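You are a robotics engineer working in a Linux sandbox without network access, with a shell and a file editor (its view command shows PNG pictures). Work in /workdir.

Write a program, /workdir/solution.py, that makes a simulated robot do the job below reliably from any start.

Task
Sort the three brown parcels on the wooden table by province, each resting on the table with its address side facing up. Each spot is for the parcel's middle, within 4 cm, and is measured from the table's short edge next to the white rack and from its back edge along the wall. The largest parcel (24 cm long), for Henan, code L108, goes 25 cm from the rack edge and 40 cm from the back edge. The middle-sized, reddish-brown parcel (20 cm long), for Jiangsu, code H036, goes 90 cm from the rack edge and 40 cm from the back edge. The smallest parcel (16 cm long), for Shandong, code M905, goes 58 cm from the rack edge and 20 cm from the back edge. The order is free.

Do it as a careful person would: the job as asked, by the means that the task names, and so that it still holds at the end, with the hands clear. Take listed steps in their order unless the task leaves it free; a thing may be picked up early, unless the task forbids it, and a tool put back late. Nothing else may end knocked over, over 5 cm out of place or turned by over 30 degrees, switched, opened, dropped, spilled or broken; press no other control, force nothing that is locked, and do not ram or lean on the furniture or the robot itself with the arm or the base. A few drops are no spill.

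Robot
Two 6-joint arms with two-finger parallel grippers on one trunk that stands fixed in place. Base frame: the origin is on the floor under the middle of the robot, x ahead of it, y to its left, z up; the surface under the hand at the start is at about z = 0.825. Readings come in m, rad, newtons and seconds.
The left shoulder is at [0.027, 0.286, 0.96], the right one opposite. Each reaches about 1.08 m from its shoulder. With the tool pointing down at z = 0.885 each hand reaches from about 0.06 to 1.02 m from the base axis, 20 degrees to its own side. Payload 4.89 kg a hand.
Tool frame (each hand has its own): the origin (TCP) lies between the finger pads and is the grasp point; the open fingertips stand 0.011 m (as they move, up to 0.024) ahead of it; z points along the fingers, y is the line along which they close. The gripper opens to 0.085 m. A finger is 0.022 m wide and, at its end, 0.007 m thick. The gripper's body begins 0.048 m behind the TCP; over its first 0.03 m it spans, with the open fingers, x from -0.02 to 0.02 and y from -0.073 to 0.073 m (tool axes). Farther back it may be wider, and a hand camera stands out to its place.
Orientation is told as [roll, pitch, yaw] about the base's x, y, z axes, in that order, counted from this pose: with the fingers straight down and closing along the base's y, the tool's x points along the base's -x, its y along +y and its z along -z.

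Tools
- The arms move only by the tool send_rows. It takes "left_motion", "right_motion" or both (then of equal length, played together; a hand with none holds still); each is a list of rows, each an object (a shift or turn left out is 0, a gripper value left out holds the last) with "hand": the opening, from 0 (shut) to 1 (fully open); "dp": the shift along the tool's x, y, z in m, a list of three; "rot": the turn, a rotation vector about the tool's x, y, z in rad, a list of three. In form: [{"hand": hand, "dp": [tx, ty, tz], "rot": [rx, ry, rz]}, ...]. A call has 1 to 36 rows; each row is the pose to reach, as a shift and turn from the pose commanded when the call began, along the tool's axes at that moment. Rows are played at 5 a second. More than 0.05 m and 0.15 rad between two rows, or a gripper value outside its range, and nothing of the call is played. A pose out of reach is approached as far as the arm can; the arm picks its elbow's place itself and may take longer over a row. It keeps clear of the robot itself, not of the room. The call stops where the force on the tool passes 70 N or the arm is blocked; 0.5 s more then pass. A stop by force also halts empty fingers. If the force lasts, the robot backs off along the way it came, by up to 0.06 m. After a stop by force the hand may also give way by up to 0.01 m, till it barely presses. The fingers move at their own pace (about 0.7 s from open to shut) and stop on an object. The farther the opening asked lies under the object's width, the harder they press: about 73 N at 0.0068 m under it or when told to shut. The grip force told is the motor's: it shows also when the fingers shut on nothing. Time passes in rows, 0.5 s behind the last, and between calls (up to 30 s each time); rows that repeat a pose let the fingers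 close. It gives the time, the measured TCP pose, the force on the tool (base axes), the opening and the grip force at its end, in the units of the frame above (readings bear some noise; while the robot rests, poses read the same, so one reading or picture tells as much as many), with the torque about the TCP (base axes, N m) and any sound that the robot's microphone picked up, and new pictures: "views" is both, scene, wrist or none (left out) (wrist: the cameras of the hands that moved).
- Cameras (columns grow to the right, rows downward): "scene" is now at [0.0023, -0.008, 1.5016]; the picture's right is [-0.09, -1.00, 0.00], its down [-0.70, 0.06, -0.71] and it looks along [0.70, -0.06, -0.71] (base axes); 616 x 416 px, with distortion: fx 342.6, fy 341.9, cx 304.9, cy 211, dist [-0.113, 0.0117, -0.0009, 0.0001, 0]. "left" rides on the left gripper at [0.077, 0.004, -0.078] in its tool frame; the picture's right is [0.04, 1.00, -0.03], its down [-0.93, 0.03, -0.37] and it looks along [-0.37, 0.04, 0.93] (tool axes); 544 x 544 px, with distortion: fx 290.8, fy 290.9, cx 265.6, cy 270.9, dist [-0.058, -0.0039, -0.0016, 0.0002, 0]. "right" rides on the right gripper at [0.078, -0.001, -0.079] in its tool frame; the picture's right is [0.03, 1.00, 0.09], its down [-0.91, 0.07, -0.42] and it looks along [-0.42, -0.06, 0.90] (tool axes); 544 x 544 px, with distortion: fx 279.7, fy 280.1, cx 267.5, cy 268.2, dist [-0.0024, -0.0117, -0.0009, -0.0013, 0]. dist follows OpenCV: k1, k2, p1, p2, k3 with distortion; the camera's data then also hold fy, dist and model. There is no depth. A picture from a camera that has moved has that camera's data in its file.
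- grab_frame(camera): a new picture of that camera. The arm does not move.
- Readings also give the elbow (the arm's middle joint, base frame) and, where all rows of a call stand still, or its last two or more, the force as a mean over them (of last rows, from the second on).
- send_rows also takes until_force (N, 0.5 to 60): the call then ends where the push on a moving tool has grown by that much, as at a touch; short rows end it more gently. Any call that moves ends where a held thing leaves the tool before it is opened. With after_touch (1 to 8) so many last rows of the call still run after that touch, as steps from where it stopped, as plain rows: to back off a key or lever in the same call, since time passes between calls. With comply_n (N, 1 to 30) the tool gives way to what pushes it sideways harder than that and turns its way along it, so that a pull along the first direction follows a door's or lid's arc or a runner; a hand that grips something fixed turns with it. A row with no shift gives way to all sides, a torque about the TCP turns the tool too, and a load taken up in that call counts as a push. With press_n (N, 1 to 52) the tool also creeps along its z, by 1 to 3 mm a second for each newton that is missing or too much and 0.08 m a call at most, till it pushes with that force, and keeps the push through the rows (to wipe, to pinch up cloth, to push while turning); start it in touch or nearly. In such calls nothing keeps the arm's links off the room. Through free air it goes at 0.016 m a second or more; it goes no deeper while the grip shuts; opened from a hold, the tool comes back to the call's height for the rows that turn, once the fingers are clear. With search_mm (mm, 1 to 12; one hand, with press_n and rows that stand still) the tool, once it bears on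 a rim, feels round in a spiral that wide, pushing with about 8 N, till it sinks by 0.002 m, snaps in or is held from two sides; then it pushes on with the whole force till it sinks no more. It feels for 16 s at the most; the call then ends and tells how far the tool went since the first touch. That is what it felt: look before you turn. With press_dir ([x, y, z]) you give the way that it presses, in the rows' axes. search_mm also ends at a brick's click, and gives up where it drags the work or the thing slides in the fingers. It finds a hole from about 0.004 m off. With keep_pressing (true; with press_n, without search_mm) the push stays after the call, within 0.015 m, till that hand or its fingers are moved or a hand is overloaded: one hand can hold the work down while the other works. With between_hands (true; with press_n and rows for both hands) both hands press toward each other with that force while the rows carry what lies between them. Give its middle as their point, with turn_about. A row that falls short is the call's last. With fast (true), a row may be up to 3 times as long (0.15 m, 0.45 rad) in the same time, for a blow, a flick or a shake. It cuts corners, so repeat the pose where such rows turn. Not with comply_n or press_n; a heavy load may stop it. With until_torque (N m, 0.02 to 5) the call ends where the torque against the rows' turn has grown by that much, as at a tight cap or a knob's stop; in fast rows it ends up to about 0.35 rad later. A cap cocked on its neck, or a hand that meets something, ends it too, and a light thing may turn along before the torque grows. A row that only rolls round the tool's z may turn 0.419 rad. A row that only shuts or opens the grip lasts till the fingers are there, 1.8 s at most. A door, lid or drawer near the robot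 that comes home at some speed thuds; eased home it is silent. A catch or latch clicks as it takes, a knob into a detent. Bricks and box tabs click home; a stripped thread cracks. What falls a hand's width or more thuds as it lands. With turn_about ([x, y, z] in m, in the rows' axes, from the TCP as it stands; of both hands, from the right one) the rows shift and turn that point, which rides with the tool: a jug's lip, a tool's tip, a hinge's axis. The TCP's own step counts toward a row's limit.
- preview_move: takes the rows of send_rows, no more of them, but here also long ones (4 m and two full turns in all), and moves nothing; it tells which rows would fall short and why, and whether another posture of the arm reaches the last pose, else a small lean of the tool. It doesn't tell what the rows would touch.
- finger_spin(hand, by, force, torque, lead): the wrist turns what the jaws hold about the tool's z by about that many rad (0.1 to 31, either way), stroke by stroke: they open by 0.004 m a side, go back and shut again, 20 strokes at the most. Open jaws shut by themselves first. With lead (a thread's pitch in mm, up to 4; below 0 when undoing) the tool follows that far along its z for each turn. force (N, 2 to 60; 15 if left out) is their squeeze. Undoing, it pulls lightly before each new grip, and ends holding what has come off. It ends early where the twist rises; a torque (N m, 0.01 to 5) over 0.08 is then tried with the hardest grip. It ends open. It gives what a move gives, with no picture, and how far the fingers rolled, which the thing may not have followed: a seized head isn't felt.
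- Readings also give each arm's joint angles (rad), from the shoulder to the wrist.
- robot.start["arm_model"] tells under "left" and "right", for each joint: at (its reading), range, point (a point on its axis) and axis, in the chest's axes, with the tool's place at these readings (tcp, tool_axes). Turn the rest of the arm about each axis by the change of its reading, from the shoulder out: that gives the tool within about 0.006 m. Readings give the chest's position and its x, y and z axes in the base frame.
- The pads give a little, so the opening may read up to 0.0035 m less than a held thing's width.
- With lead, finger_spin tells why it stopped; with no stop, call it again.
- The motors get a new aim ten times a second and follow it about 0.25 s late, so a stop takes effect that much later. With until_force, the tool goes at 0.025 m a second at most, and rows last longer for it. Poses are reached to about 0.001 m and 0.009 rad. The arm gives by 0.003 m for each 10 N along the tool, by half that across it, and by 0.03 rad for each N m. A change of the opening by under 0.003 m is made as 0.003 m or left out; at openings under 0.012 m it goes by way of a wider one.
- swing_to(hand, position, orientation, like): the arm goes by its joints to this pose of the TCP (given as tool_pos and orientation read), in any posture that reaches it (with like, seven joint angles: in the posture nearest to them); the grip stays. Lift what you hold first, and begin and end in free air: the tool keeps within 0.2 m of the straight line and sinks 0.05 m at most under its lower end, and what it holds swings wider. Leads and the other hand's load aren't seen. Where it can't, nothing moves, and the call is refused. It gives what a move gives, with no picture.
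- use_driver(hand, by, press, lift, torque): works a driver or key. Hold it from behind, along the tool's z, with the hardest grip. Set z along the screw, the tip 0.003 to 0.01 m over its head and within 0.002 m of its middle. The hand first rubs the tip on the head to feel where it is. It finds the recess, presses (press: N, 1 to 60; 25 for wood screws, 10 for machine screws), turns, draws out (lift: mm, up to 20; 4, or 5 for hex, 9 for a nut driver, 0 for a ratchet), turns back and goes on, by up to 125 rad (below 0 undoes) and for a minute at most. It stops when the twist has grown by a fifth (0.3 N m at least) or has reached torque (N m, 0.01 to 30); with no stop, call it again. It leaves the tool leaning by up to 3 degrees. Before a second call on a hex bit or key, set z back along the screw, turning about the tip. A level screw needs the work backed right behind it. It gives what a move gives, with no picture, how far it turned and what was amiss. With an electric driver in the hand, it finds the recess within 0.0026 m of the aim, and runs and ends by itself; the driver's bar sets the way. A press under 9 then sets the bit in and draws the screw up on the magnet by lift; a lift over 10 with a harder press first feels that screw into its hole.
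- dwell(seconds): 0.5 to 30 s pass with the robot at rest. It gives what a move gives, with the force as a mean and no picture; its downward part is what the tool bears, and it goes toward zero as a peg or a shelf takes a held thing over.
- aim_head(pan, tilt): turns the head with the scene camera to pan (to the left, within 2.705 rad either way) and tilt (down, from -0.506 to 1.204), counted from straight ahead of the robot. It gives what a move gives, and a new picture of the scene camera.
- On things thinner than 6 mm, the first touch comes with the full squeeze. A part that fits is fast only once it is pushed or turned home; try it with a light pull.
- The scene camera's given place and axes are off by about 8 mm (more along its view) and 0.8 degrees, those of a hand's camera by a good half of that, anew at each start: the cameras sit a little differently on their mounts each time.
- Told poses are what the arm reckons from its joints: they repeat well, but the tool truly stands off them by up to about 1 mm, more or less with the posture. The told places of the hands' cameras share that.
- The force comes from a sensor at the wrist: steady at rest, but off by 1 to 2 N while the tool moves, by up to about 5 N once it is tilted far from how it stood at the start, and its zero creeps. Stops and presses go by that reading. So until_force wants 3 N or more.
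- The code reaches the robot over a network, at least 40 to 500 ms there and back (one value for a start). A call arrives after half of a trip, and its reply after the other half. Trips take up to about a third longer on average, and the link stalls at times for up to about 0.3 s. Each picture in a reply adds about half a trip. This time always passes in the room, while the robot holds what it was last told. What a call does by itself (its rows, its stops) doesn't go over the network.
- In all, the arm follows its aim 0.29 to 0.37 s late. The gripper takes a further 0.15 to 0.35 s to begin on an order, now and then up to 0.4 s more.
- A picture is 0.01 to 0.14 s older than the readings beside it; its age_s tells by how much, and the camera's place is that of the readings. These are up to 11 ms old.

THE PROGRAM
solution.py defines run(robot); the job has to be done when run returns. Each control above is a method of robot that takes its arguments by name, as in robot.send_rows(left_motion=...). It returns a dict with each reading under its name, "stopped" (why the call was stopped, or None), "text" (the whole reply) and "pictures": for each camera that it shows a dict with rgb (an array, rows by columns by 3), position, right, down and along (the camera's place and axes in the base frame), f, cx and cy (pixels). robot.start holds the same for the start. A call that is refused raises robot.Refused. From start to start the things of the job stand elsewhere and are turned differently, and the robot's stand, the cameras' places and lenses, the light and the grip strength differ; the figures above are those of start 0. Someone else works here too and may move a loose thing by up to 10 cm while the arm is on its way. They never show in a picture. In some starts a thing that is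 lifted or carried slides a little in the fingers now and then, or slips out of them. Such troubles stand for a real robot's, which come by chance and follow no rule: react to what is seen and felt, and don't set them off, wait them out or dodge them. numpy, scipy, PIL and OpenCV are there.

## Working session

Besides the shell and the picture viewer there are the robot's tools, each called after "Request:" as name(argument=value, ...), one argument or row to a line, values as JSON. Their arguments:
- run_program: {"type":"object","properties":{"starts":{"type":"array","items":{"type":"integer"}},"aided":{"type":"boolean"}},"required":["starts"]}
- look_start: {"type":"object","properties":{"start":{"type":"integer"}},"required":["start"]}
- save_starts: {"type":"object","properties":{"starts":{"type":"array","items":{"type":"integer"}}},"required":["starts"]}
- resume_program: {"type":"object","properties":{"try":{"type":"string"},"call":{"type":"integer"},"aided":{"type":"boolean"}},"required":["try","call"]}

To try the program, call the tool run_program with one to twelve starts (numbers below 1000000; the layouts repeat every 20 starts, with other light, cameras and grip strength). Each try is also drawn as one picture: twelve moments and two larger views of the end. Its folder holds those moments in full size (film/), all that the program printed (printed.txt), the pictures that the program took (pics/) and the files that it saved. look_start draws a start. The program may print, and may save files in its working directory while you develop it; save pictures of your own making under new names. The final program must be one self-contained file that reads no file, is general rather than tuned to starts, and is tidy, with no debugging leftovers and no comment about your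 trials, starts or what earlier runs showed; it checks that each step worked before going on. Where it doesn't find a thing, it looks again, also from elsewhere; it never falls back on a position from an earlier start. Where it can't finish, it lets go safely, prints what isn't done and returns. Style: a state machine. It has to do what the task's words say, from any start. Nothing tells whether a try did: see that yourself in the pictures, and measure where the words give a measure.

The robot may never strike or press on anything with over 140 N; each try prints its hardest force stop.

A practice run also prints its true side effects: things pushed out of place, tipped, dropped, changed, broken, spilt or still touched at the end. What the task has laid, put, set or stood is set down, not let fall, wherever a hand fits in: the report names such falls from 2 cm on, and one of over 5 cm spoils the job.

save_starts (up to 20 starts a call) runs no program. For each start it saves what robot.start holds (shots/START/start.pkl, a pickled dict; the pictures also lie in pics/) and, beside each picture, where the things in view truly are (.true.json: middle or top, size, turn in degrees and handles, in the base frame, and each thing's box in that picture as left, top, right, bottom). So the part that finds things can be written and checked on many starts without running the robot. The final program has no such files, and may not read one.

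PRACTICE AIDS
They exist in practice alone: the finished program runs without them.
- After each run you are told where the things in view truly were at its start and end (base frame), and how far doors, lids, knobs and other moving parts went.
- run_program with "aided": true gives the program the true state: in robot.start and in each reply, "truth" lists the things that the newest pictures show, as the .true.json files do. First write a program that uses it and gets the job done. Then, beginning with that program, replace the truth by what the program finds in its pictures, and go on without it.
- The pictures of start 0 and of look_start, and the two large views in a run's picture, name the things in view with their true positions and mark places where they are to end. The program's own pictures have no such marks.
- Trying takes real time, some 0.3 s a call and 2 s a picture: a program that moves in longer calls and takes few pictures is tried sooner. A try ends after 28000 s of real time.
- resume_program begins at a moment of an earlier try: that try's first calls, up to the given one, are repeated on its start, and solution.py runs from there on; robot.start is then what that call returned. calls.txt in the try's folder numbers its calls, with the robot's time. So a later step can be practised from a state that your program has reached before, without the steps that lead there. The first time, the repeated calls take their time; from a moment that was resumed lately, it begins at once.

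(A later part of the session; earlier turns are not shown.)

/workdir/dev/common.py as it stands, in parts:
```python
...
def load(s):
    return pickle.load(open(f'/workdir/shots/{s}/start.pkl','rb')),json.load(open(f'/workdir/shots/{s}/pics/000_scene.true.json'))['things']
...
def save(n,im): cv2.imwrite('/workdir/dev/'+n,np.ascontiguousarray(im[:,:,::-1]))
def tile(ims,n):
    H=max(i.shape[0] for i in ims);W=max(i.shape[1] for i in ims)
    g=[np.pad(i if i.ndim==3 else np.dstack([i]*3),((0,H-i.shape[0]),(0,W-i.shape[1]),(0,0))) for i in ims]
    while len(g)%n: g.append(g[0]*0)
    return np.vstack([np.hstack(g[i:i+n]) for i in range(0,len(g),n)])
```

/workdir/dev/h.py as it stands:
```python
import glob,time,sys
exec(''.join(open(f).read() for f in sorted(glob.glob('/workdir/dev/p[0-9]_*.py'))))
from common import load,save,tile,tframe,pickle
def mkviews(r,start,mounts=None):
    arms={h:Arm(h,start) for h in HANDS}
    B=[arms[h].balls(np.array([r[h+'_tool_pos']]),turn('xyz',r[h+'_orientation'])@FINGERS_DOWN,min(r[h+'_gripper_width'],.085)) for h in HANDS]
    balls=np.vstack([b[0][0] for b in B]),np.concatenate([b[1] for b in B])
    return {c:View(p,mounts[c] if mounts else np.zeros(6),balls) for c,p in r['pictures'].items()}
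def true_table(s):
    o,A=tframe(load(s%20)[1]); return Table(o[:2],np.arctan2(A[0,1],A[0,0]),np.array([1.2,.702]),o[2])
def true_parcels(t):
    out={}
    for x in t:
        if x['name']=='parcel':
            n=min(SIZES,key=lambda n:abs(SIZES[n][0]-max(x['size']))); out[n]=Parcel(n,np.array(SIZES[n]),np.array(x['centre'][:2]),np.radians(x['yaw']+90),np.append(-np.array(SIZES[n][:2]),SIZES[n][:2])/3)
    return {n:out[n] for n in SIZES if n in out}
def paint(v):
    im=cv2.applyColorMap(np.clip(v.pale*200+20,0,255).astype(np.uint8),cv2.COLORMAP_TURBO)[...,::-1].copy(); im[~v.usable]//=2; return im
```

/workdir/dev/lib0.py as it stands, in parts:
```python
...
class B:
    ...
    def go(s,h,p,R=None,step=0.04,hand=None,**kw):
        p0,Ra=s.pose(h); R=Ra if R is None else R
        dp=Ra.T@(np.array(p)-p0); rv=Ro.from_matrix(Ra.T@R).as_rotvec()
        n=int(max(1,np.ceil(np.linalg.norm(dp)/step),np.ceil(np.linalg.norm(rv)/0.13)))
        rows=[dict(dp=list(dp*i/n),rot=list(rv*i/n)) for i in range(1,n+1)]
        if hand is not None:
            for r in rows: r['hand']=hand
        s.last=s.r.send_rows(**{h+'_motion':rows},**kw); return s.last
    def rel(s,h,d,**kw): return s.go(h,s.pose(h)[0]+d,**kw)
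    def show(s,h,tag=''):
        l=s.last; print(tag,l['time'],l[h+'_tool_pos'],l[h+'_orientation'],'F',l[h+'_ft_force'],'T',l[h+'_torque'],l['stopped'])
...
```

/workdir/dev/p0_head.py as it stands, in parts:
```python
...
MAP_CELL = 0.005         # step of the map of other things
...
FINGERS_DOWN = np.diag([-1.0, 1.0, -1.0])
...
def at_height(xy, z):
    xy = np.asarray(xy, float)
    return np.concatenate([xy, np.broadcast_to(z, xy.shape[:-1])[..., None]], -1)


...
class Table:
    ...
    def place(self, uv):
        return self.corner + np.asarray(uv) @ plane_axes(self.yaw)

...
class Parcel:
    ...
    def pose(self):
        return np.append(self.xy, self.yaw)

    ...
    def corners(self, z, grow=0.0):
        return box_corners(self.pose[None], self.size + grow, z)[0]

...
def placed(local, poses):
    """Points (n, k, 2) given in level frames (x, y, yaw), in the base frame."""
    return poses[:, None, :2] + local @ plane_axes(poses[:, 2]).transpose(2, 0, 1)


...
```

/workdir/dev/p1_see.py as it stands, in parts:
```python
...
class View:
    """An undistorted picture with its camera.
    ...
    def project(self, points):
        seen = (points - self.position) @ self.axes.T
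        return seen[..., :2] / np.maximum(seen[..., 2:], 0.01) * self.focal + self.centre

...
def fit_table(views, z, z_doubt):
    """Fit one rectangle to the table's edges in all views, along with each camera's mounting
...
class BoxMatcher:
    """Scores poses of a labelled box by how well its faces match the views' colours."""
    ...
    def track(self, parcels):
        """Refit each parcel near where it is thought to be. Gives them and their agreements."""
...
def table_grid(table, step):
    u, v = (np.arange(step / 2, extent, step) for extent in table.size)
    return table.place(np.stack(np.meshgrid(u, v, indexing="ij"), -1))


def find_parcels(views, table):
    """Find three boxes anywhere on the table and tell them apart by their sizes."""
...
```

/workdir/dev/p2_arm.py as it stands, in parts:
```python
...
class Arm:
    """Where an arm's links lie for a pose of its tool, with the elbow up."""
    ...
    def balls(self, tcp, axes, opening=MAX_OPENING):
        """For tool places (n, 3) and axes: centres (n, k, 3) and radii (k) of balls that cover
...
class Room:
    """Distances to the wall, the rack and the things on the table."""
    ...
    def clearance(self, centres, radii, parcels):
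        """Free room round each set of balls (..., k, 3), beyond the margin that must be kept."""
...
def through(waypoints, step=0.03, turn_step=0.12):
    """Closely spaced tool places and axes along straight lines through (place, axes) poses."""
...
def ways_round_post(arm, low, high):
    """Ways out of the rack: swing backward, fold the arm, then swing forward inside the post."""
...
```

```bash
cd /workdir/dev; head -c 900 ../runs/007_start13/printed.txt; cat >> h.py <<'EOF'
def logviews(e): return {c:View(p,e['mounts'][c],e['balls']) for c,p in e['pics'].items()}
def logparcels(e): return {n:Parcel(**p) for n,p in e['parcels'].items()}
def draw(v,P,tb,im=None):
    im=paint(v) if im is None else im
    for p in P.values():
        q=np.round(v.project(p.corners(tb.z))).astype(np.int32); cv2.polylines(im,[q[4:],cv2.convexHull(q)],True,(255,255,255))
        l=at_height(placed(p.label[None][:, [[2, 3], [0, 3], [0, 1], [2, 1]]],p.pose[None]),tb.z+p.size[2])[0]
        cv2.polylines(im,[np.round(v.project(l)).astype(np.int32)],True,(0,0,0))
    return im
EOF
cat > t2.py <<'EOF'
from h import *
L=pickle.load(open('../runs/007_start13/log.pkl','rb'))
e=[e for e in L if e['who']=='survey'][-1]; V=logviews(e); tb=Table(**e['table'])
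P,a=find_parcels(list(V.values()),tb); print(a)
m=BoxMatcher(list(V.values()),tb); P2,a2=m.track(true_parcels(e['truth'])); print(a2)
ims=[draw(V[c],P,tb)[:476] for c in V]
e=[e for e in L if e['who']=='check_scene'][-1]
ims+=[e['pics'][c]['rgb'][:476] for c in V]
save('v.png',cv2.resize(tile(ims,3),None,fx=.75,fy=.75,interpolation=cv2.INTER_AREA))
d,_=load(0); V=mkviews(d,d); tb,_=fit_table(V,.75,.02); arm=Arm('right',d); room=Room(tb,np.ones(table_grid(tb,MAP_CELL).shape[:2],bool))
now=np.array(d['right_tool_pos']),FINGERS_DOWN; high=at_height(tb.place(tb.size/2+[-.28,.12]),tb.z+.55),FINGERS_DOWN
for w in ways_round_post(arm,now,high)[4::2]:
    c,r,s=arm.balls(*through(w[:1]+w)); f=room.clearance(c[:,:,None],r[:,None],[]); print((f.min(1)*1000).astype(int),f.argmin(1),s.min())
EOF
python3 t2.py
```

```text
  t28 est H(171,614,-11) J(-111,-589,-78) S(-2,4,2) -> S r len6 tilt0 gap25 APPROACH: Jiangsu H036 is not where it was expected
  t60 est H(1,-6,-3) J(3,2,-1) S(-3,2,2) -> H r len7 tilt12 gap25 end H(-11,0,0) F3
  t100 est H(191,546,-7) J(-132,-527,-84) S(-3,2,2) -> S r len7 tilt0 gap25 APPROACH: Jiangsu H036 is not where it was expected
  t133 est H(0,-2,-6) J(33,21,-84) S(-2,2,2) -> H r len23 tilt12 gap14 LOWER: the right hand fell 5.4 cm short (stopped in row 3 (right hand): the force on the tool changed by as much as was asked; the commanded pose now lies on the row's line, as far along as the tool got)
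SURVEY: the right hand fell 1.1 cm short (None)
  t170 est H(0,-2,-4) J(38,16,-84) S(-4,2,2) -> H r len23 tilt12 gap14 LOWER: the right hand fell 5.5 cm short (stopped in row 2 (right hand): the force on the tool changed by as much as was asked; the commanded pose now lies on the row'{'Henan L108': np.float64(0.6991346438179677), 'Jiangsu H036': np.float64(0.7962015154121078), 'Shandong M905': np.float64(0.8074030781635342)}
{'Henan L108': np.float64(0.701300572669355), 'Jiangsu H036': np.float64(0.6254598754018781), 'Shandong M905': np.float64(0.8121241850102148)}
[-24 -11 -17 -17 -21 -21 -26 -26 -32 -32 -32 -32 -32 -32 -32 -32 -32 -37
 -37 -37 -37 -37 -37 -37 -32 -37 -37 -37 -32 -32 -26 -26 -21 -17 -11  -2
   3  12  23  33  43  52  57  57  57  57  57  57  57  57] [17 28 28 28 28 28 28 28 28 28 28 28 28 28 28 28 28 28 28 28 28 28 28 28
 28 28 28 28 28 28 28 28 28 28 28 28 28 28 28 28 28 28 28 28 28 28 28 28
 28 28] 0.15683129764048365
[-24 -11 -17 -17 -21 -21 -26 -26 -26 -32 -32 -32 -32 -37 -37 -37 -37 -37
 -37 -37 -37 -37 -37 -37 -37 -37 -32 -32 -32 -32 -26 -32 -32 -37 -37 -37
 -32 -32 -26 -21 -17  -6   3   8  18  33  43  52  57  57  57  57  57  57
  57  57] [17 28 28 28 28 28 28 28 28 28 28 28 28 28 28 28 28 28 28 28 28 28 28 28
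 28 28 28 28 28 28 28 28 28 28 28 28 28 28 28 28 28 28 28 28 28 28 28 28
 28 28 28 28 28 28 28 28] 0.15683129764048365
[-24 -11 -17 -17 -21 -21 -26 -26 -32 -32 -32 -32 -37 -37 -37 -37 -37 -37
 -32 -32 -32 -32 -32 -32 -32 -32 -32 -32 -26 -26 -26 -21 -21 -17 -21 -26
 -32 -32 -37 -37 -32 -32 -26 -17 -11  -2   8  18  33  43  52  57  57  57
  57  57  57  57  57] [17 28 28 28 28 28 28 28 28 28 28 28 28 28 28 28 28 28 28 28 28 28 28 28
 28 28 28 28 28 28 28 28 28 28 28 28 28 28 28 28 28 28 28 28 28 28 28 28
 28 28 28 28 28 28 28 28 28 28 28] 0.15683129764048365
```

View /workdir/dev/v.png

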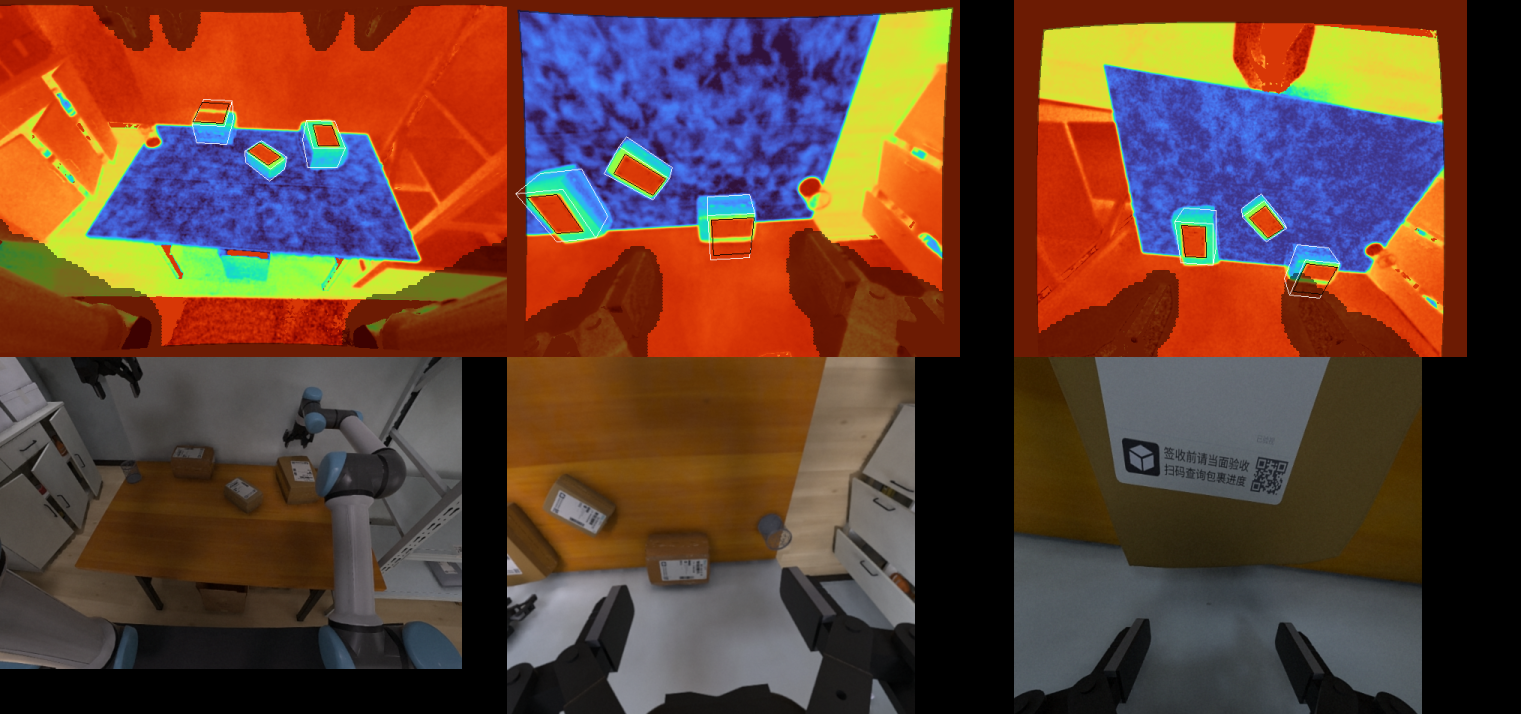

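```bash
cd /workdir; sed -n 42,56p runs/007_start13/calls.txt | cut -c1-100; cat dev/lib0.py > solution.py; cat >> solution.py <<'EOF'
def run(robot):
    b=B(robot); h='right'; b.last=robot.dwell(seconds=0.5); b.show(h); print(b.last['right_joint angles'])
    p0=b.pose(h)[0]
    for i in range(4):
        b.rel(h,[0,0,-0.004]); b.show(h)
    for step,F in ((0.005,4),(0.003,4),(0.005,6),(0.005,8)):
        b.go(h,p0); b.rel(h,[0,0,-0.05],step=step,until_force=F); b.show(h,(step,F))
EOF
```

```text
42 125.4 s grab_frame
43 125.7 s grab_frame
44 125.9 s grab_frame
45 129.0 s send_rows
46 133.0 s send_rows
47 133.2 s grab_frame
48 133.5 s grab_frame
49 133.7 s grab_frame
50 156.6 s send_rows
51 156.8 s grab_frame
52 157.0 s grab_frame
53 157.3 s grab_frame
54 159.0 s send_rows
55 161.0 s send_rows
56 166.1 s send_rows
```

Request:
resume_program(
  try="007_start13",
  call=53,
  aided=true,
)

```text
start 13: the program ran to its end; ended at 172 s after 13 calls; force stops 0; side effects: none; picture: runs/008_start13/film.png
truly, at the start (base frame, m): parcel middle [0.85, -0.384, 0.819], turned 100.0 degrees; wooden table top [0.682, 0.001, 0.762], turned -94.0 degrees; parcel middle [0.963, 0.205, 0.823], turned -5.0 degrees; parcel middle [0.741, -0.052, 0.8], turned -48.0 degrees
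truly, at the end (base frame, m): parcel middle [0.835, -0.322, 0.819], turned 97.0 degrees; wooden table top [0.682, 0.001, 0.762], turned -94.0 degrees; parcel middle [0.963, 0.205, 0.823], turned -5.0 degrees; parcel middle [0.741, -0.052, 0.8], turned -48.0 degrees
 158.6 [0.9841, -0.3209, 0.9195] [0.007, -0.232, 0.009] F [-7.3, -0.3, -0.6] T [-0.07, -0.65, -0.17] None
[-0.044, 1.084, 0.0, 0.557, 1.871, 1.552, -0.051]
 159.6 [0.9846, -0.321, 0.9193] [0.005, -0.237, 0.009] F [-7.5, -0.7, 3.6] T [-0.02, -0.81, -0.14] None
 160.6 [0.984, -0.3208, 0.9131] [0.004, -0.23, 0.012] F [-5.5, 0.1, 2.2] T [-0.1, -0.58, -0.09] None
 161.7 [0.9844, -0.3207, 0.9106] [0.003, -0.235, 0.012] F [-6.6, 0.4, 3.7] T [-0.12, -0.71, -0.11] None
 162.7 [0.9834, -0.3202, 0.9048] [0.004, -0.225, 0.012] F [-4.5, 0.7, 2.5] T [-0.14, -0.47, -0.06] None
(0.005, 4) 165.0 [0.9846, -0.3206, 0.9139] [0.004, -0.236, 0.009] F [-4.6, 0.1, -1.1] T [0.01, -0.39, -0.07] stopped in row 3 (right hand): the force on the tool changed by as much as was asked; the commanded pose now lies on the row's line, as far along as the tool got
(0.003, 4) 167.3 [0.9842, -0.321, 0.9163] [0.001, -0.232, 0.009] F [-4.0, 0.4, -0.7] T [-0.1, -0.35, -0.08] stopped in row 3 (right hand): the force on the tool changed by as much as was asked; the commanded pose now lies on the row's line, as far along as the tool got
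(0.005, 6) 169.7 [0.9841, -0.3207, 0.9144] [0.004, -0.232, 0.012] F [-3.8, 0.6, -1.5] T [-0.05, -0.3, -0.04] stopped in row 4 (right hand): the force on the tool changed by as much as was asked; the commanded pose now lies on the row's line, as far along as the tool got
(0.005, 8) 172.2 [0.9842, -0.3215, 0.9149] [0.0, -0.231, 0.011] F [-4.1, 0.7, -2.7] T [-0.09, -0.29, -0.07] stopped in row 4 (right hand): the force on the tool changed by as much as was asked; the commanded pose now lies on the row's line, as far along as the tool got
```

```bash
cd /workdir/dev && ls -la && cat build.sh && cat p0_head.py p1_see.py
```

```text
total 7740
drwxr-xr-x 2 agent agent    4096 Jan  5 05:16 .
drwxr-xr-x 7 agent agent    4096 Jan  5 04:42 ..
-rw-r--r-- 1 agent agent     523 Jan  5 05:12 a.txt
-rw-r--r-- 1 agent agent     529 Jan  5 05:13 b.txt
-rwxr-xr-x 1 agent agent     186 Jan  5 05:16 build.sh
-rw-r--r-- 1 agent agent    1913 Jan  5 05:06 common.py
-rw-r--r-- 1 agent agent    1746 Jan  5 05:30 h.py
-rw-r--r-- 1 agent agent    1583 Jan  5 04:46 lib0.py
-rw-r--r-- 1 agent agent    1985 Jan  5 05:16 logger.py
-rw-r--r-- 1 agent agent 1969110 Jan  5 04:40 m0.png
-rw-r--r-- 1 agent agent 2024687 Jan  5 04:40 m12.png
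-rw-r--r-- 1 agent agent  662259 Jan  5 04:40 m18.png
-rw-r--r-- 1 agent agent 1944597 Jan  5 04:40 m6.png
-rw-r--r-- 1 agent agent    5067 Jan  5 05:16 p0_head.py
-rw-r--r-- 1 agent agent   14999 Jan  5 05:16 p1_see.py
-rw-r--r-- 1 agent agent    7843 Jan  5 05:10 p2_arm.py
-rw-r--r-- 1 agent agent   10281 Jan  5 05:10 p3_plan.py
-rw-r--r-- 1 agent agent   13006 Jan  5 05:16 p4_machine.py
-rw-r--r-- 1 agent agent    1140 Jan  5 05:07 t1.py
-rw-r--r-- 1 agent agent     945 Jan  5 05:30 t2.py
-rw-r--r-- 1 agent agent    1076 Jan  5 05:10 t3.py
-rw-r--r-- 1 agent agent 1205333 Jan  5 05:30 v.png
#!/bin/bash
cd /workdir/dev
cat p[0-9]_*.py > ../solution.py
if [ "$1" = dev ]; then cat logger.py >> ../solution.py; fi
python3 -c "import ast;ast.parse(open('../solution.py').read())"
"""Sort three parcels to their spots on the table by pushing them.

The parcels are wider than the jaws, so they stay on the table, address side up, and are slid
with two open fingers laid against a side face. The job is a state machine (class Sorter):

    PARK -> MEASURE -> SURVEY -> PLAN -> APPROACH -> LOWER -> PUSH -> WITHDRAW -> SURVEY ...

Lengths are in metres and places in the robot's base frame. "Table coordinates" are (u, v):
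the distances from the table's rack edge and from its back edge.
"""
from dataclasses import dataclass, replace
from enum import Enum, auto
from functools import cache, reduce
from itertools import groupby, pairwise, permutations, product

import cv2
import numpy as np
from scipy import ndimage, optimize, sparse
from scipy.sparse.csgraph import dijkstra
from scipy.spatial.distance import cdist
from scipy.spatial.transform import Rotation, Slerp

# Each parcel's size (length, width, height) and its spot in table coordinates.
SIZES = {
    "Henan L108": (0.238, 0.161, 0.113),
    "Jiangsu H036": (0.205, 0.139, 0.120),
    "Shandong M905": (0.160, 0.105, 0.075),
}
SPOTS = {
    "Henan L108": (0.25, 0.40),
    "Jiangsu H036": (0.90, 0.40),
    "Shandong M905": (0.58, 0.20),
}
TOLERANCE = 0.04         # what the task allows
GOOD_ENOUGH = 0.015      # nearer than this to its spot, a parcel is left alone
SURE = 0.4               # least agreement between a found parcel and the pictures
MAX_STROKES = 30
MAX_TROUBLES = 12

USUAL_TABLE_HEIGHT = (0.75, 0.02)  # first guess and its doubt; the true height is felt

# The room, in table coordinates and heights over the table top.
WALL_V = 0.0
RACK_SIDE_U = (-0.115, -0.05)
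RACK_FRONT_V = 0.605
RACK_BAY_Z = (0.07, 0.565)
CLUTTER_HEIGHT = 0.24    # other things on the table count as columns this tall
PLATE_EDGE = (0.17, 0.81)  # front (x) and top (z) of the plate that carries the arms

CELL = 0.01              # step of the push planner's lattice
MAP_CELL = 0.005         # step of the map of other things
MARGIN = 0.012           # least distance kept from loose things and the rack
COMFORT = 0.04           # further distance that is kept where there is room
HOVER = 0.03             # of the fingertips over a parcel before they go down beside it
MAX_OPENING = 0.085
TOUCH_FORCE = 4.0
JAM_FORCE = 16.0

HANDS = ("left", "right")
UP = np.array([0.0, 0.0, 1.0])
FINGERS_DOWN = np.diag([-1.0, 1.0, -1.0])


def turn(axis, angle):
    return Rotation.from_euler(axis, angle).as_matrix()


def at_height(xy, z):
    xy = np.asarray(xy, float)
    return np.concatenate([xy, np.broadcast_to(z, xy.shape[:-1])[..., None]], -1)


def plane_axes(yaw):
    """Rows: the x and y axes of a level frame turned by yaw."""
    return np.array([[np.cos(yaw), np.sin(yaw)], [-np.sin(yaw), np.cos(yaw)]])


def box_distance(*excess):
    """Signed distance to a box, from how far a point lies outside it along each axis."""
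    outside = np.sqrt(sum(np.maximum(e, 0) ** 2 for e in excess))
    return outside + np.minimum(reduce(np.maximum, excess), 0)


@dataclass(frozen=True, eq=False)
class Table:
    corner: np.ndarray   # where the rack edge meets the back edge
    yaw: float           # direction of u
    size: np.ndarray     # along u and v
    z: float

    def local(self, points):
        return (points[..., :2] - self.corner) @ plane_axes(self.yaw).T

    def place(self, uv):
        return self.corner + np.asarray(uv) @ plane_axes(self.yaw)

    def beyond_edge(self, points):
        return (np.abs(self.local(points) - self.size / 2) - self.size / 2).max(-1)


@dataclass(frozen=True, eq=False)
class Parcel:
    name: str
    size: np.ndarray
    xy: np.ndarray
    yaw: float           # direction of the long side
    label: np.ndarray    # two opposite corners of the label, along the length and the width

    @property
    def pose(self):
        return np.append(self.xy, self.yaw)

    @property
    def label_is_up(self):
        return np.prod((self.label[2:] - self.label[:2]) / self.size[:2]) > 0.2

    def corners(self, z, grow=0.0):
        return box_corners(self.pose[None], self.size + grow, z)[0]

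    def excess(self, points):
        """How far points lie outside the footprint, along the length and the width."""
        local = (points[..., :2] - self.xy) @ plane_axes(self.yaw).T
        return np.moveaxis(np.abs(local) - self.size[:2] / 2, -1, 0)

    def differs_from(self, other, shift, angle):
        turned = (self.yaw - other.yaw + np.pi / 2) % np.pi - np.pi / 2
        return np.linalg.norm(self.xy - other.xy) > shift or abs(turned) > angle


def placed(local, poses):
    """Points (n, k, 2) given in level frames (x, y, yaw), in the base frame."""
    return poses[:, None, :2] + local @ plane_axes(poses[:, 2]).transpose(2, 0, 1)


def box_corners(poses, size, z):
    """Corners (n, 8, 3) of a box at poses (n, 3): the foot counter-clockwise, then the top."""
    xy = placed(np.array([[1, 1], [-1, 1], [-1, -1], [1, -1]]) * size[:2] / 2, poses)
    return np.concatenate([at_height(xy, z), at_height(xy, z + size[2])], 1)


# ---------------------------------------------------------------------------------- seeing

def sample(image, pixels):
    return ndimage.map_coordinates(image, [pixels[..., 1], pixels[..., 0]], order=1,
                                   mode="nearest")


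class View:
    """An undistorted picture with its camera.

    `pale` is each pixel's share of blue, scaled so that the table's wood is 0 and white or grey
    things are 1. Cardboard lies between the two, whatever the light and the colour cast.
    """

    def __init__(self, picture, mount, robot_balls):
        self.told_axes = np.array([picture[k] for k in ("right", "down", "along")], float)
        self.told_position = np.array(picture["position"], float)
        self.set_mount(mount)
        rgb = self._undistort(picture)
        self.shape = rgb.shape[:2]
        self.usable &= ~self._covered_by(*robot_balls)

        warm, blue = (rgb[..., 0] + rgb[..., 1]) / 2 + 0.5, rgb[..., 2]
        share = blue / warm
        lit = share[warm > 0.5 * np.median(warm)]
        wood = np.median(lit[lit < np.percentile(lit, 4) + 0.15])
        grey = np.median(lit[lit > min(0.75, np.percentile(lit, 95))])
        self.pale = (share - wood) / max(grey - wood, 0.5)
        self.extra_blue = blue - wood * warm
        self.light = warm / np.median(warm[(self.pale < 0.1) & (warm > 5)])
        self.pale[self.light < 0.25] = 1.0

    def _undistort(self, picture, border=30):
        self.focal = np.array([picture["f"], picture.get("fy", picture["f"])])
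        self.centre = np.array([picture["cx"], picture["cy"]]) + border
        lens, ideal = np.diag([*self.focal, 1.0]), np.diag([*self.focal, 1.0])
        lens[:2, 2], ideal[:2, 2] = self.centre - border, self.centre
        rows, cols = picture["rgb"].shape[:2]
        x, y = cv2.initUndistortRectifyMap(
            lens, np.array(picture.get("dist", np.zeros(5)), float), None, ideal,
            (cols + 2 * border, rows + 2 * border), cv2.CV_32FC1)
        self.usable = (x > 1) & (x < cols - 2) & (y > 1) & (y < rows - 2)
        smooth = cv2.GaussianBlur(picture["rgb"].astype(np.float32), (0, 0), 0.7)
        return cv2.remap(smooth, x, y, cv2.INTER_LINEAR)

    def set_mount(self, mount):
        """Correct the told camera pose by a small turn and shift in the camera's own axes."""
        self.axes = Rotation.from_rotvec(mount[:3]).as_matrix() @ self.told_axes
        self.position = self.told_position + mount[3:] @ self.told_axes

    def depth(self, points):
        return (points - self.position) @ self.axes[2]

    def project(self, points):
        seen = (points - self.position) @ self.axes.T
        return seen[..., :2] / np.maximum(seen[..., 2:], 0.01) * self.focal + self.centre

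    def rays(self, pixels):
        return at_height((pixels - self.centre) / self.focal, 1.0) @ self.axes

    def on_plane(self, pixels, z):
        rays = self.rays(pixels)
        return self.position + rays * (z - self.position[2]) / np.minimum(rays[..., 2:], -0.01)

    def pixel_grid(self, step=1):
        return np.stack(np.meshgrid(np.arange(step // 2, self.shape[1], step),
                                    np.arange(step // 2, self.shape[0], step)), -1)

    def _covered_by(self, centres, radii):
        rays = self.rays(self.pixel_grid(4))
        rays /= np.linalg.norm(rays, axis=-1, keepdims=True)
        offsets = centres - self.position
        distance = np.linalg.norm(offsets, axis=1)
        outer = distance > radii + 0.01
        spread = np.arcsin(radii[outer] / distance[outer]) + 0.04
        covered = (rays @ (offsets / distance[:, None])[outer].T > np.cos(spread)).any(-1)
        return cv2.resize(covered.astype(np.uint8), self.shape[::-1]) > 0

    def outline(self, points, grow=0):
        """Mask of the convex body with these corners, widened by so many pixels."""
        mask = np.zeros(self.shape, np.uint8)
        hull = cv2.convexHull(np.round(self.project(points)).astype(np.int32))
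        cv2.fillConvexPoly(mask, hull, 1)
        if grow:
            cv2.polylines(mask, [hull], True, 1, 2 * grow)
        return mask > 0

    def wood_edge(self):
        """Pixels on the border of the largest patch of wood, where the colour changes most."""
        wood = ndimage.binary_opening((cv2.blur(self.pale, (3, 3)) < 0.18) & self.usable,
                                      iterations=2)
        borders, _ = cv2.findContours(wood.astype(np.uint8), cv2.RETR_EXTERNAL,
                                      cv2.CHAIN_APPROX_NONE)
        if not borders:
            return np.empty((0, 2))
        border = max(borders, key=cv2.contourArea)[:, 0].astype(float)
        hull = cv2.convexHull(border.astype(np.float32))
        along = np.roll(border, -5, 0) - np.roll(border, 5, 0)
        outward = along[:, ::-1] * [-1, 1] / (np.linalg.norm(along, axis=1)[:, None] + 1e-9)
        outer = [i for i in range(0, len(border), 3)
                 if cv2.pointPolygonTest(hull, tuple(border[i]), True) < 12]
        border, outward = border[outer], outward[outer]
        steps = np.arange(-3, 6.01, 0.25)
        across = border[:, None] + steps[:, None] * outward[:, None]
        rise = ndimage.gaussian_filter1d(sample(self.extra_blue, across), 3, axis=1, order=1)
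        real = (sample(self.usable.astype(np.float32), across).min(1) > 0.5) & (
            sample(self.pale, across[:, -1]) > 0.28)
        return (border + steps[rise.argmax(1), None] * outward)[real]


def fit_table(views, z, z_doubt):
    """Fit one rectangle to the table's edges in all views, along with each camera's mounting
    error. Gives the table and the mounts, or None where the edges don't make a table."""
    edges = {name: view.wood_edge() for name, view in views.items()}
    if len(edges["scene"]) < 60:
        return None
    rough = views["scene"].on_plane(edges["scene"], z)[:, :2]
    yaw = min(np.pi / 2 + np.radians(np.arange(-30, 31)), key=lambda a: np.prod(
        np.ptp(np.percentile(rough @ plane_axes(a).T, [3, 97], axis=0), axis=0)))
    low, high = np.percentile(rough @ plane_axes(yaw).T, [3, 97], axis=0)
    guess = np.concatenate([low @ plane_axes(yaw), [yaw], high - low, [z],
                            np.zeros(6 * len(views))])
    mount_doubt = np.array([0.009, 0.009, 0.009, 0.005, 0.005, 0.009])
    doubt = np.concatenate([[0.3] * 5, [z_doubt]] + [
        mount_doubt * (1.0 if name == "scene" else 0.55) for name in views])

    def unpack(x):
        mounts = dict(zip(views, x[6:].reshape(-1, 6)))
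        for name, view in views.items():
            view.set_mount(mounts[name])
        points = np.concatenate([view.on_plane(edges[name], x[5])
                                 for name, view in views.items()])
        return Table(x[:2], x[2], x[3:5], x[5]), mounts, points

    def misfit(x, outlier):
        table, _, points = unpack(x)
        off = table.beyond_edge(points)
        return np.append(0.5 * off / np.hypot(outlier, off), (x - guess) / doubt)

    x = guess
    for outlier in (0.04, 0.012, 0.004):
        x = optimize.least_squares(misfit, x, args=(outlier,), x_scale=0.01, max_nfev=30).x
    table, mounts, points = unpack(x)
    uv = table.local(points)
    support = (np.abs(np.hstack([uv, uv - table.size])) < 0.006).sum(0)
    if support.min() < 12 or np.any(table.size < np.max(list(SPOTS.values()), 0)):
        return None
    return table, mounts


class BoxMatcher:
    """Scores poses of a labelled box by how well its faces match the views' colours."""

    SIDE, TOP, LABEL, ROUGH_TOP, SEEN = range(5)

    def __init__(self, views, table):
        self.views, self.table = views, table
        self.evidence = [self._evidence(view) for view in views]
        self.ignore([])

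    def _evidence(self, view):
        """For each kind of face, how much each pixel speaks for (+) or against (-) it."""
        table = self.table
        ground = view.on_plane(view.pixel_grid(), table.z)
        uv, eye = table.local(ground), table.local(view.position)
        wall_u = eye[0] + (uv[..., 0] - eye[0]) * eye[1] / np.maximum(eye[1] - uv[..., 1], 1e-3)
        # The floor has the colour of cardboard, so only the table and the wall serve as backdrop.
        seen = view.usable & ((table.beyond_edge(ground) < 0) | (
            (uv[..., 1] < 0) & (wall_u > RACK_SIDE_U[1]) & (wall_u < table.size[0])))
        grey = np.clip((view.pale - 0.65) / 0.15, 0, 1)
        side = (1 - grey) * np.clip((view.pale - 0.10) / 0.10, -1, 1) - 0.5 * grey
        top = (1 - grey) * np.clip((view.pale - 0.24) / 0.10, -1, 1) - 0.5 * grey
        layers = [side, top, 2 * grey - 1 - top, top + grey, np.ones_like(grey)]
        return np.stack(layers) * seen

    def ignore(self, parcels):
        """Leave out the pixels that these parcels account for."""
        self.sums = []
        for view, evidence in zip(self.views, self.evidence):
            for parcel in parcels:
                evidence = evidence * ~view.outline(parcel.corners(self.table.z), grow=1)
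            self.sums.append(np.pad(evidence, ((0, 0), (1, 1), (1, 0))).cumsum(2))

    def _sum_over(self, faces, layer):
        """Evidence within the faces (..., 4, 3) that turn toward a camera. The rows of the
        evidence are summed up already, so that it is enough to go round each face's border."""
        normal = np.cross(faces[..., 1, :] - faces[..., 0, :], faces[..., 2, :] - faces[..., 1, :])
        steps = (np.arange(12)[:, None] + 0.5) / 12
        total = np.zeros(faces.shape[:-2])
        for view, sums in zip(self.views, self.sums):
            shown = (((view.position - faces[..., 0, :]) * normal).sum(-1) > 0) & (
                view.depth(faces).min(-1) > 0.03)
            corners = view.project(faces[shown])
            edges = np.roll(corners, -1, -2) - corners
            pixels = corners[..., None, :] + steps * edges[..., None, :] + [0.5, 1.0]
            total[shown] -= (sample(sums[layer], pixels).mean(-1) * edges[..., 1]).sum(-1)
        return total

    def _box_sum(self, poses, size, side, top):
        corners = box_corners(poses, size, self.table.z)
        sides = corners[:, [[0, 1, 5, 4], [1, 2, 6, 5], [2, 3, 7, 6], [3, 0, 4, 7]]]
        return self._sum_over(sides, side).sum(1) + self._sum_over(corners[:, 4:], top)

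    def _scores(self, poses, labels, size):
        local = labels[:, [[2, 3], [0, 3], [0, 1], [2, 1]]]
        faces = at_height(placed(local, poses), self.table.z + size[2])
        return self._box_sum(poses, size, self.SIDE, self.TOP) + self._sum_over(faces, self.LABEL)

    def score(self, parcel):
        return self._scores(parcel.pose[None], parcel.label[None], parcel.size)[0]

    def _area(self, parcel):
        return self._box_sum(parcel.pose[None], parcel.size, self.SEEN, self.SEEN)[0]

    def agreement(self, parcel):
        """From -1 (only wood shows where the parcel should be) to 1 (all of it matches)."""
        return self.score(parcel) / (self._area(parcel) + 300)

    def has_moved(self, parcel):
        """Whether the views clearly speak against the parcel standing where it is thought to."""
        area, score, refit = self._area(parcel), self.score(parcel), self.refine(parcel)
        return area > 500 and (score < 0.25 * area or (
            refit.differs_from(parcel, 0.018, 0.2) and self.score(refit) - score > 0.1 * area))

    def refine(self, parcel):
        """Climb to the best pose and label outline near the given ones."""
        moves = np.diag([1.0, 1, 10, 1, 1, 1, 1])
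        box_alone = np.hstack([plane_axes(parcel.yaw), np.zeros((2, 1)), -np.eye(2), -np.eye(2)])
        moves = np.vstack([np.zeros(7), moves, -moves, box_alone, -box_alone])
        half = parcel.size[:2] / 2
        x, step = np.append(parcel.pose, parcel.label), 0.008
        while step > 0.0004:
            trials = x + moves * step
            trials[:, 3:] = np.clip(trials[:, 3:], np.append(-half, [0, 0]), np.append([0, 0], half))
            best = self._scores(trials[:, :3], trials[:, 3:], parcel.size).argmax()
            x, step = trials[best], step if best else step / 2
        return replace(parcel, xy=x[:2], yaw=x[2], label=x[3:])

    def search(self, name, places):
        """The best pose of this parcel near any of the places."""
        size, found = np.array(SIZES[name]), []
        label = np.append(-size[:2], size[:2]) / 3
        for yaw in np.arange(6) * np.pi / 6:
            rough = self._box_sum(at_height(places, yaw), size, self.SIDE, self.ROUGH_TOP)
            found.append(self.refine(Parcel(name, size, places[rough.argmax()], yaw, label)))
        return max(found, key=self.score)

    def track(self, parcels):
        """Refit each parcel near where it is thought to be. Gives them and their agreements."""
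        parcels, agreements = dict(parcels), {}
        for name in parcels:
            self.ignore([other for other in parcels.values() if other.name != name])
            parcels[name] = self.refine(parcels[name])
            agreements[name] = self.agreement(parcels[name])
        return parcels, agreements


def table_grid(table, step):
    u, v = (np.arange(step / 2, extent, step) for extent in table.size)
    return table.place(np.stack(np.meshgrid(u, v, indexing="ij"), -1))


def find_parcels(views, table):
    """Find three boxes anywhere on the table and tell them apart by their sizes."""
    matcher = BoxMatcher(views, table)
    places, boxes = table_grid(table, 0.025).reshape(-1, 2), []
    for name in SIZES:
        boxes.append(matcher.search(name, places))
        matcher.ignore(boxes)
        places = places[box_distance(*boxes[-1].excess(places)) > 0.04]
    fits = {}
    for box in boxes:
        matcher.ignore([other for other in boxes if other is not box])
        for name in SIZES:
            parcel = matcher.search(name, box.xy[None])
            fits[box, name] = parcel, max(matcher.score(parcel), 1.0)
    order = max(permutations(boxes),
                key=lambda order: np.prod([fits[key][1] for key in zip(order, SIZES)]))
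    return matcher.track({name: fits[box, name][0] for box, name in zip(order, SIZES)})


def find_clutter(views, table, parcels, witnesses):
    """Map of other things on the table: cells where no view shows bare wood and so many views
    show something that is neither a parcel nor the robot."""
    cells = at_height(table_grid(table, MAP_CELL), table.z)
    bare, strange = np.zeros(cells.shape[:2], bool), np.zeros(cells.shape[:2], int)
    for view in views:
        open_view = view.usable.copy()
        for parcel in parcels.values():
            open_view &= ~view.outline(parcel.corners(table.z, grow=0.008), grow=3)
        pixels = view.project(cells)
        seen = sample(open_view.astype(np.float32), pixels) > 0.5
        wood = sample(view.pale, pixels) < 0.25
        bare |= seen & wood
        strange += seen & ~wood
    taken = ~bare & (strange >= witnesses) & (table.beyond_edge(cells) < -0.01)
    return ndimage.binary_opening(taken, np.ones((4, 4)))
```

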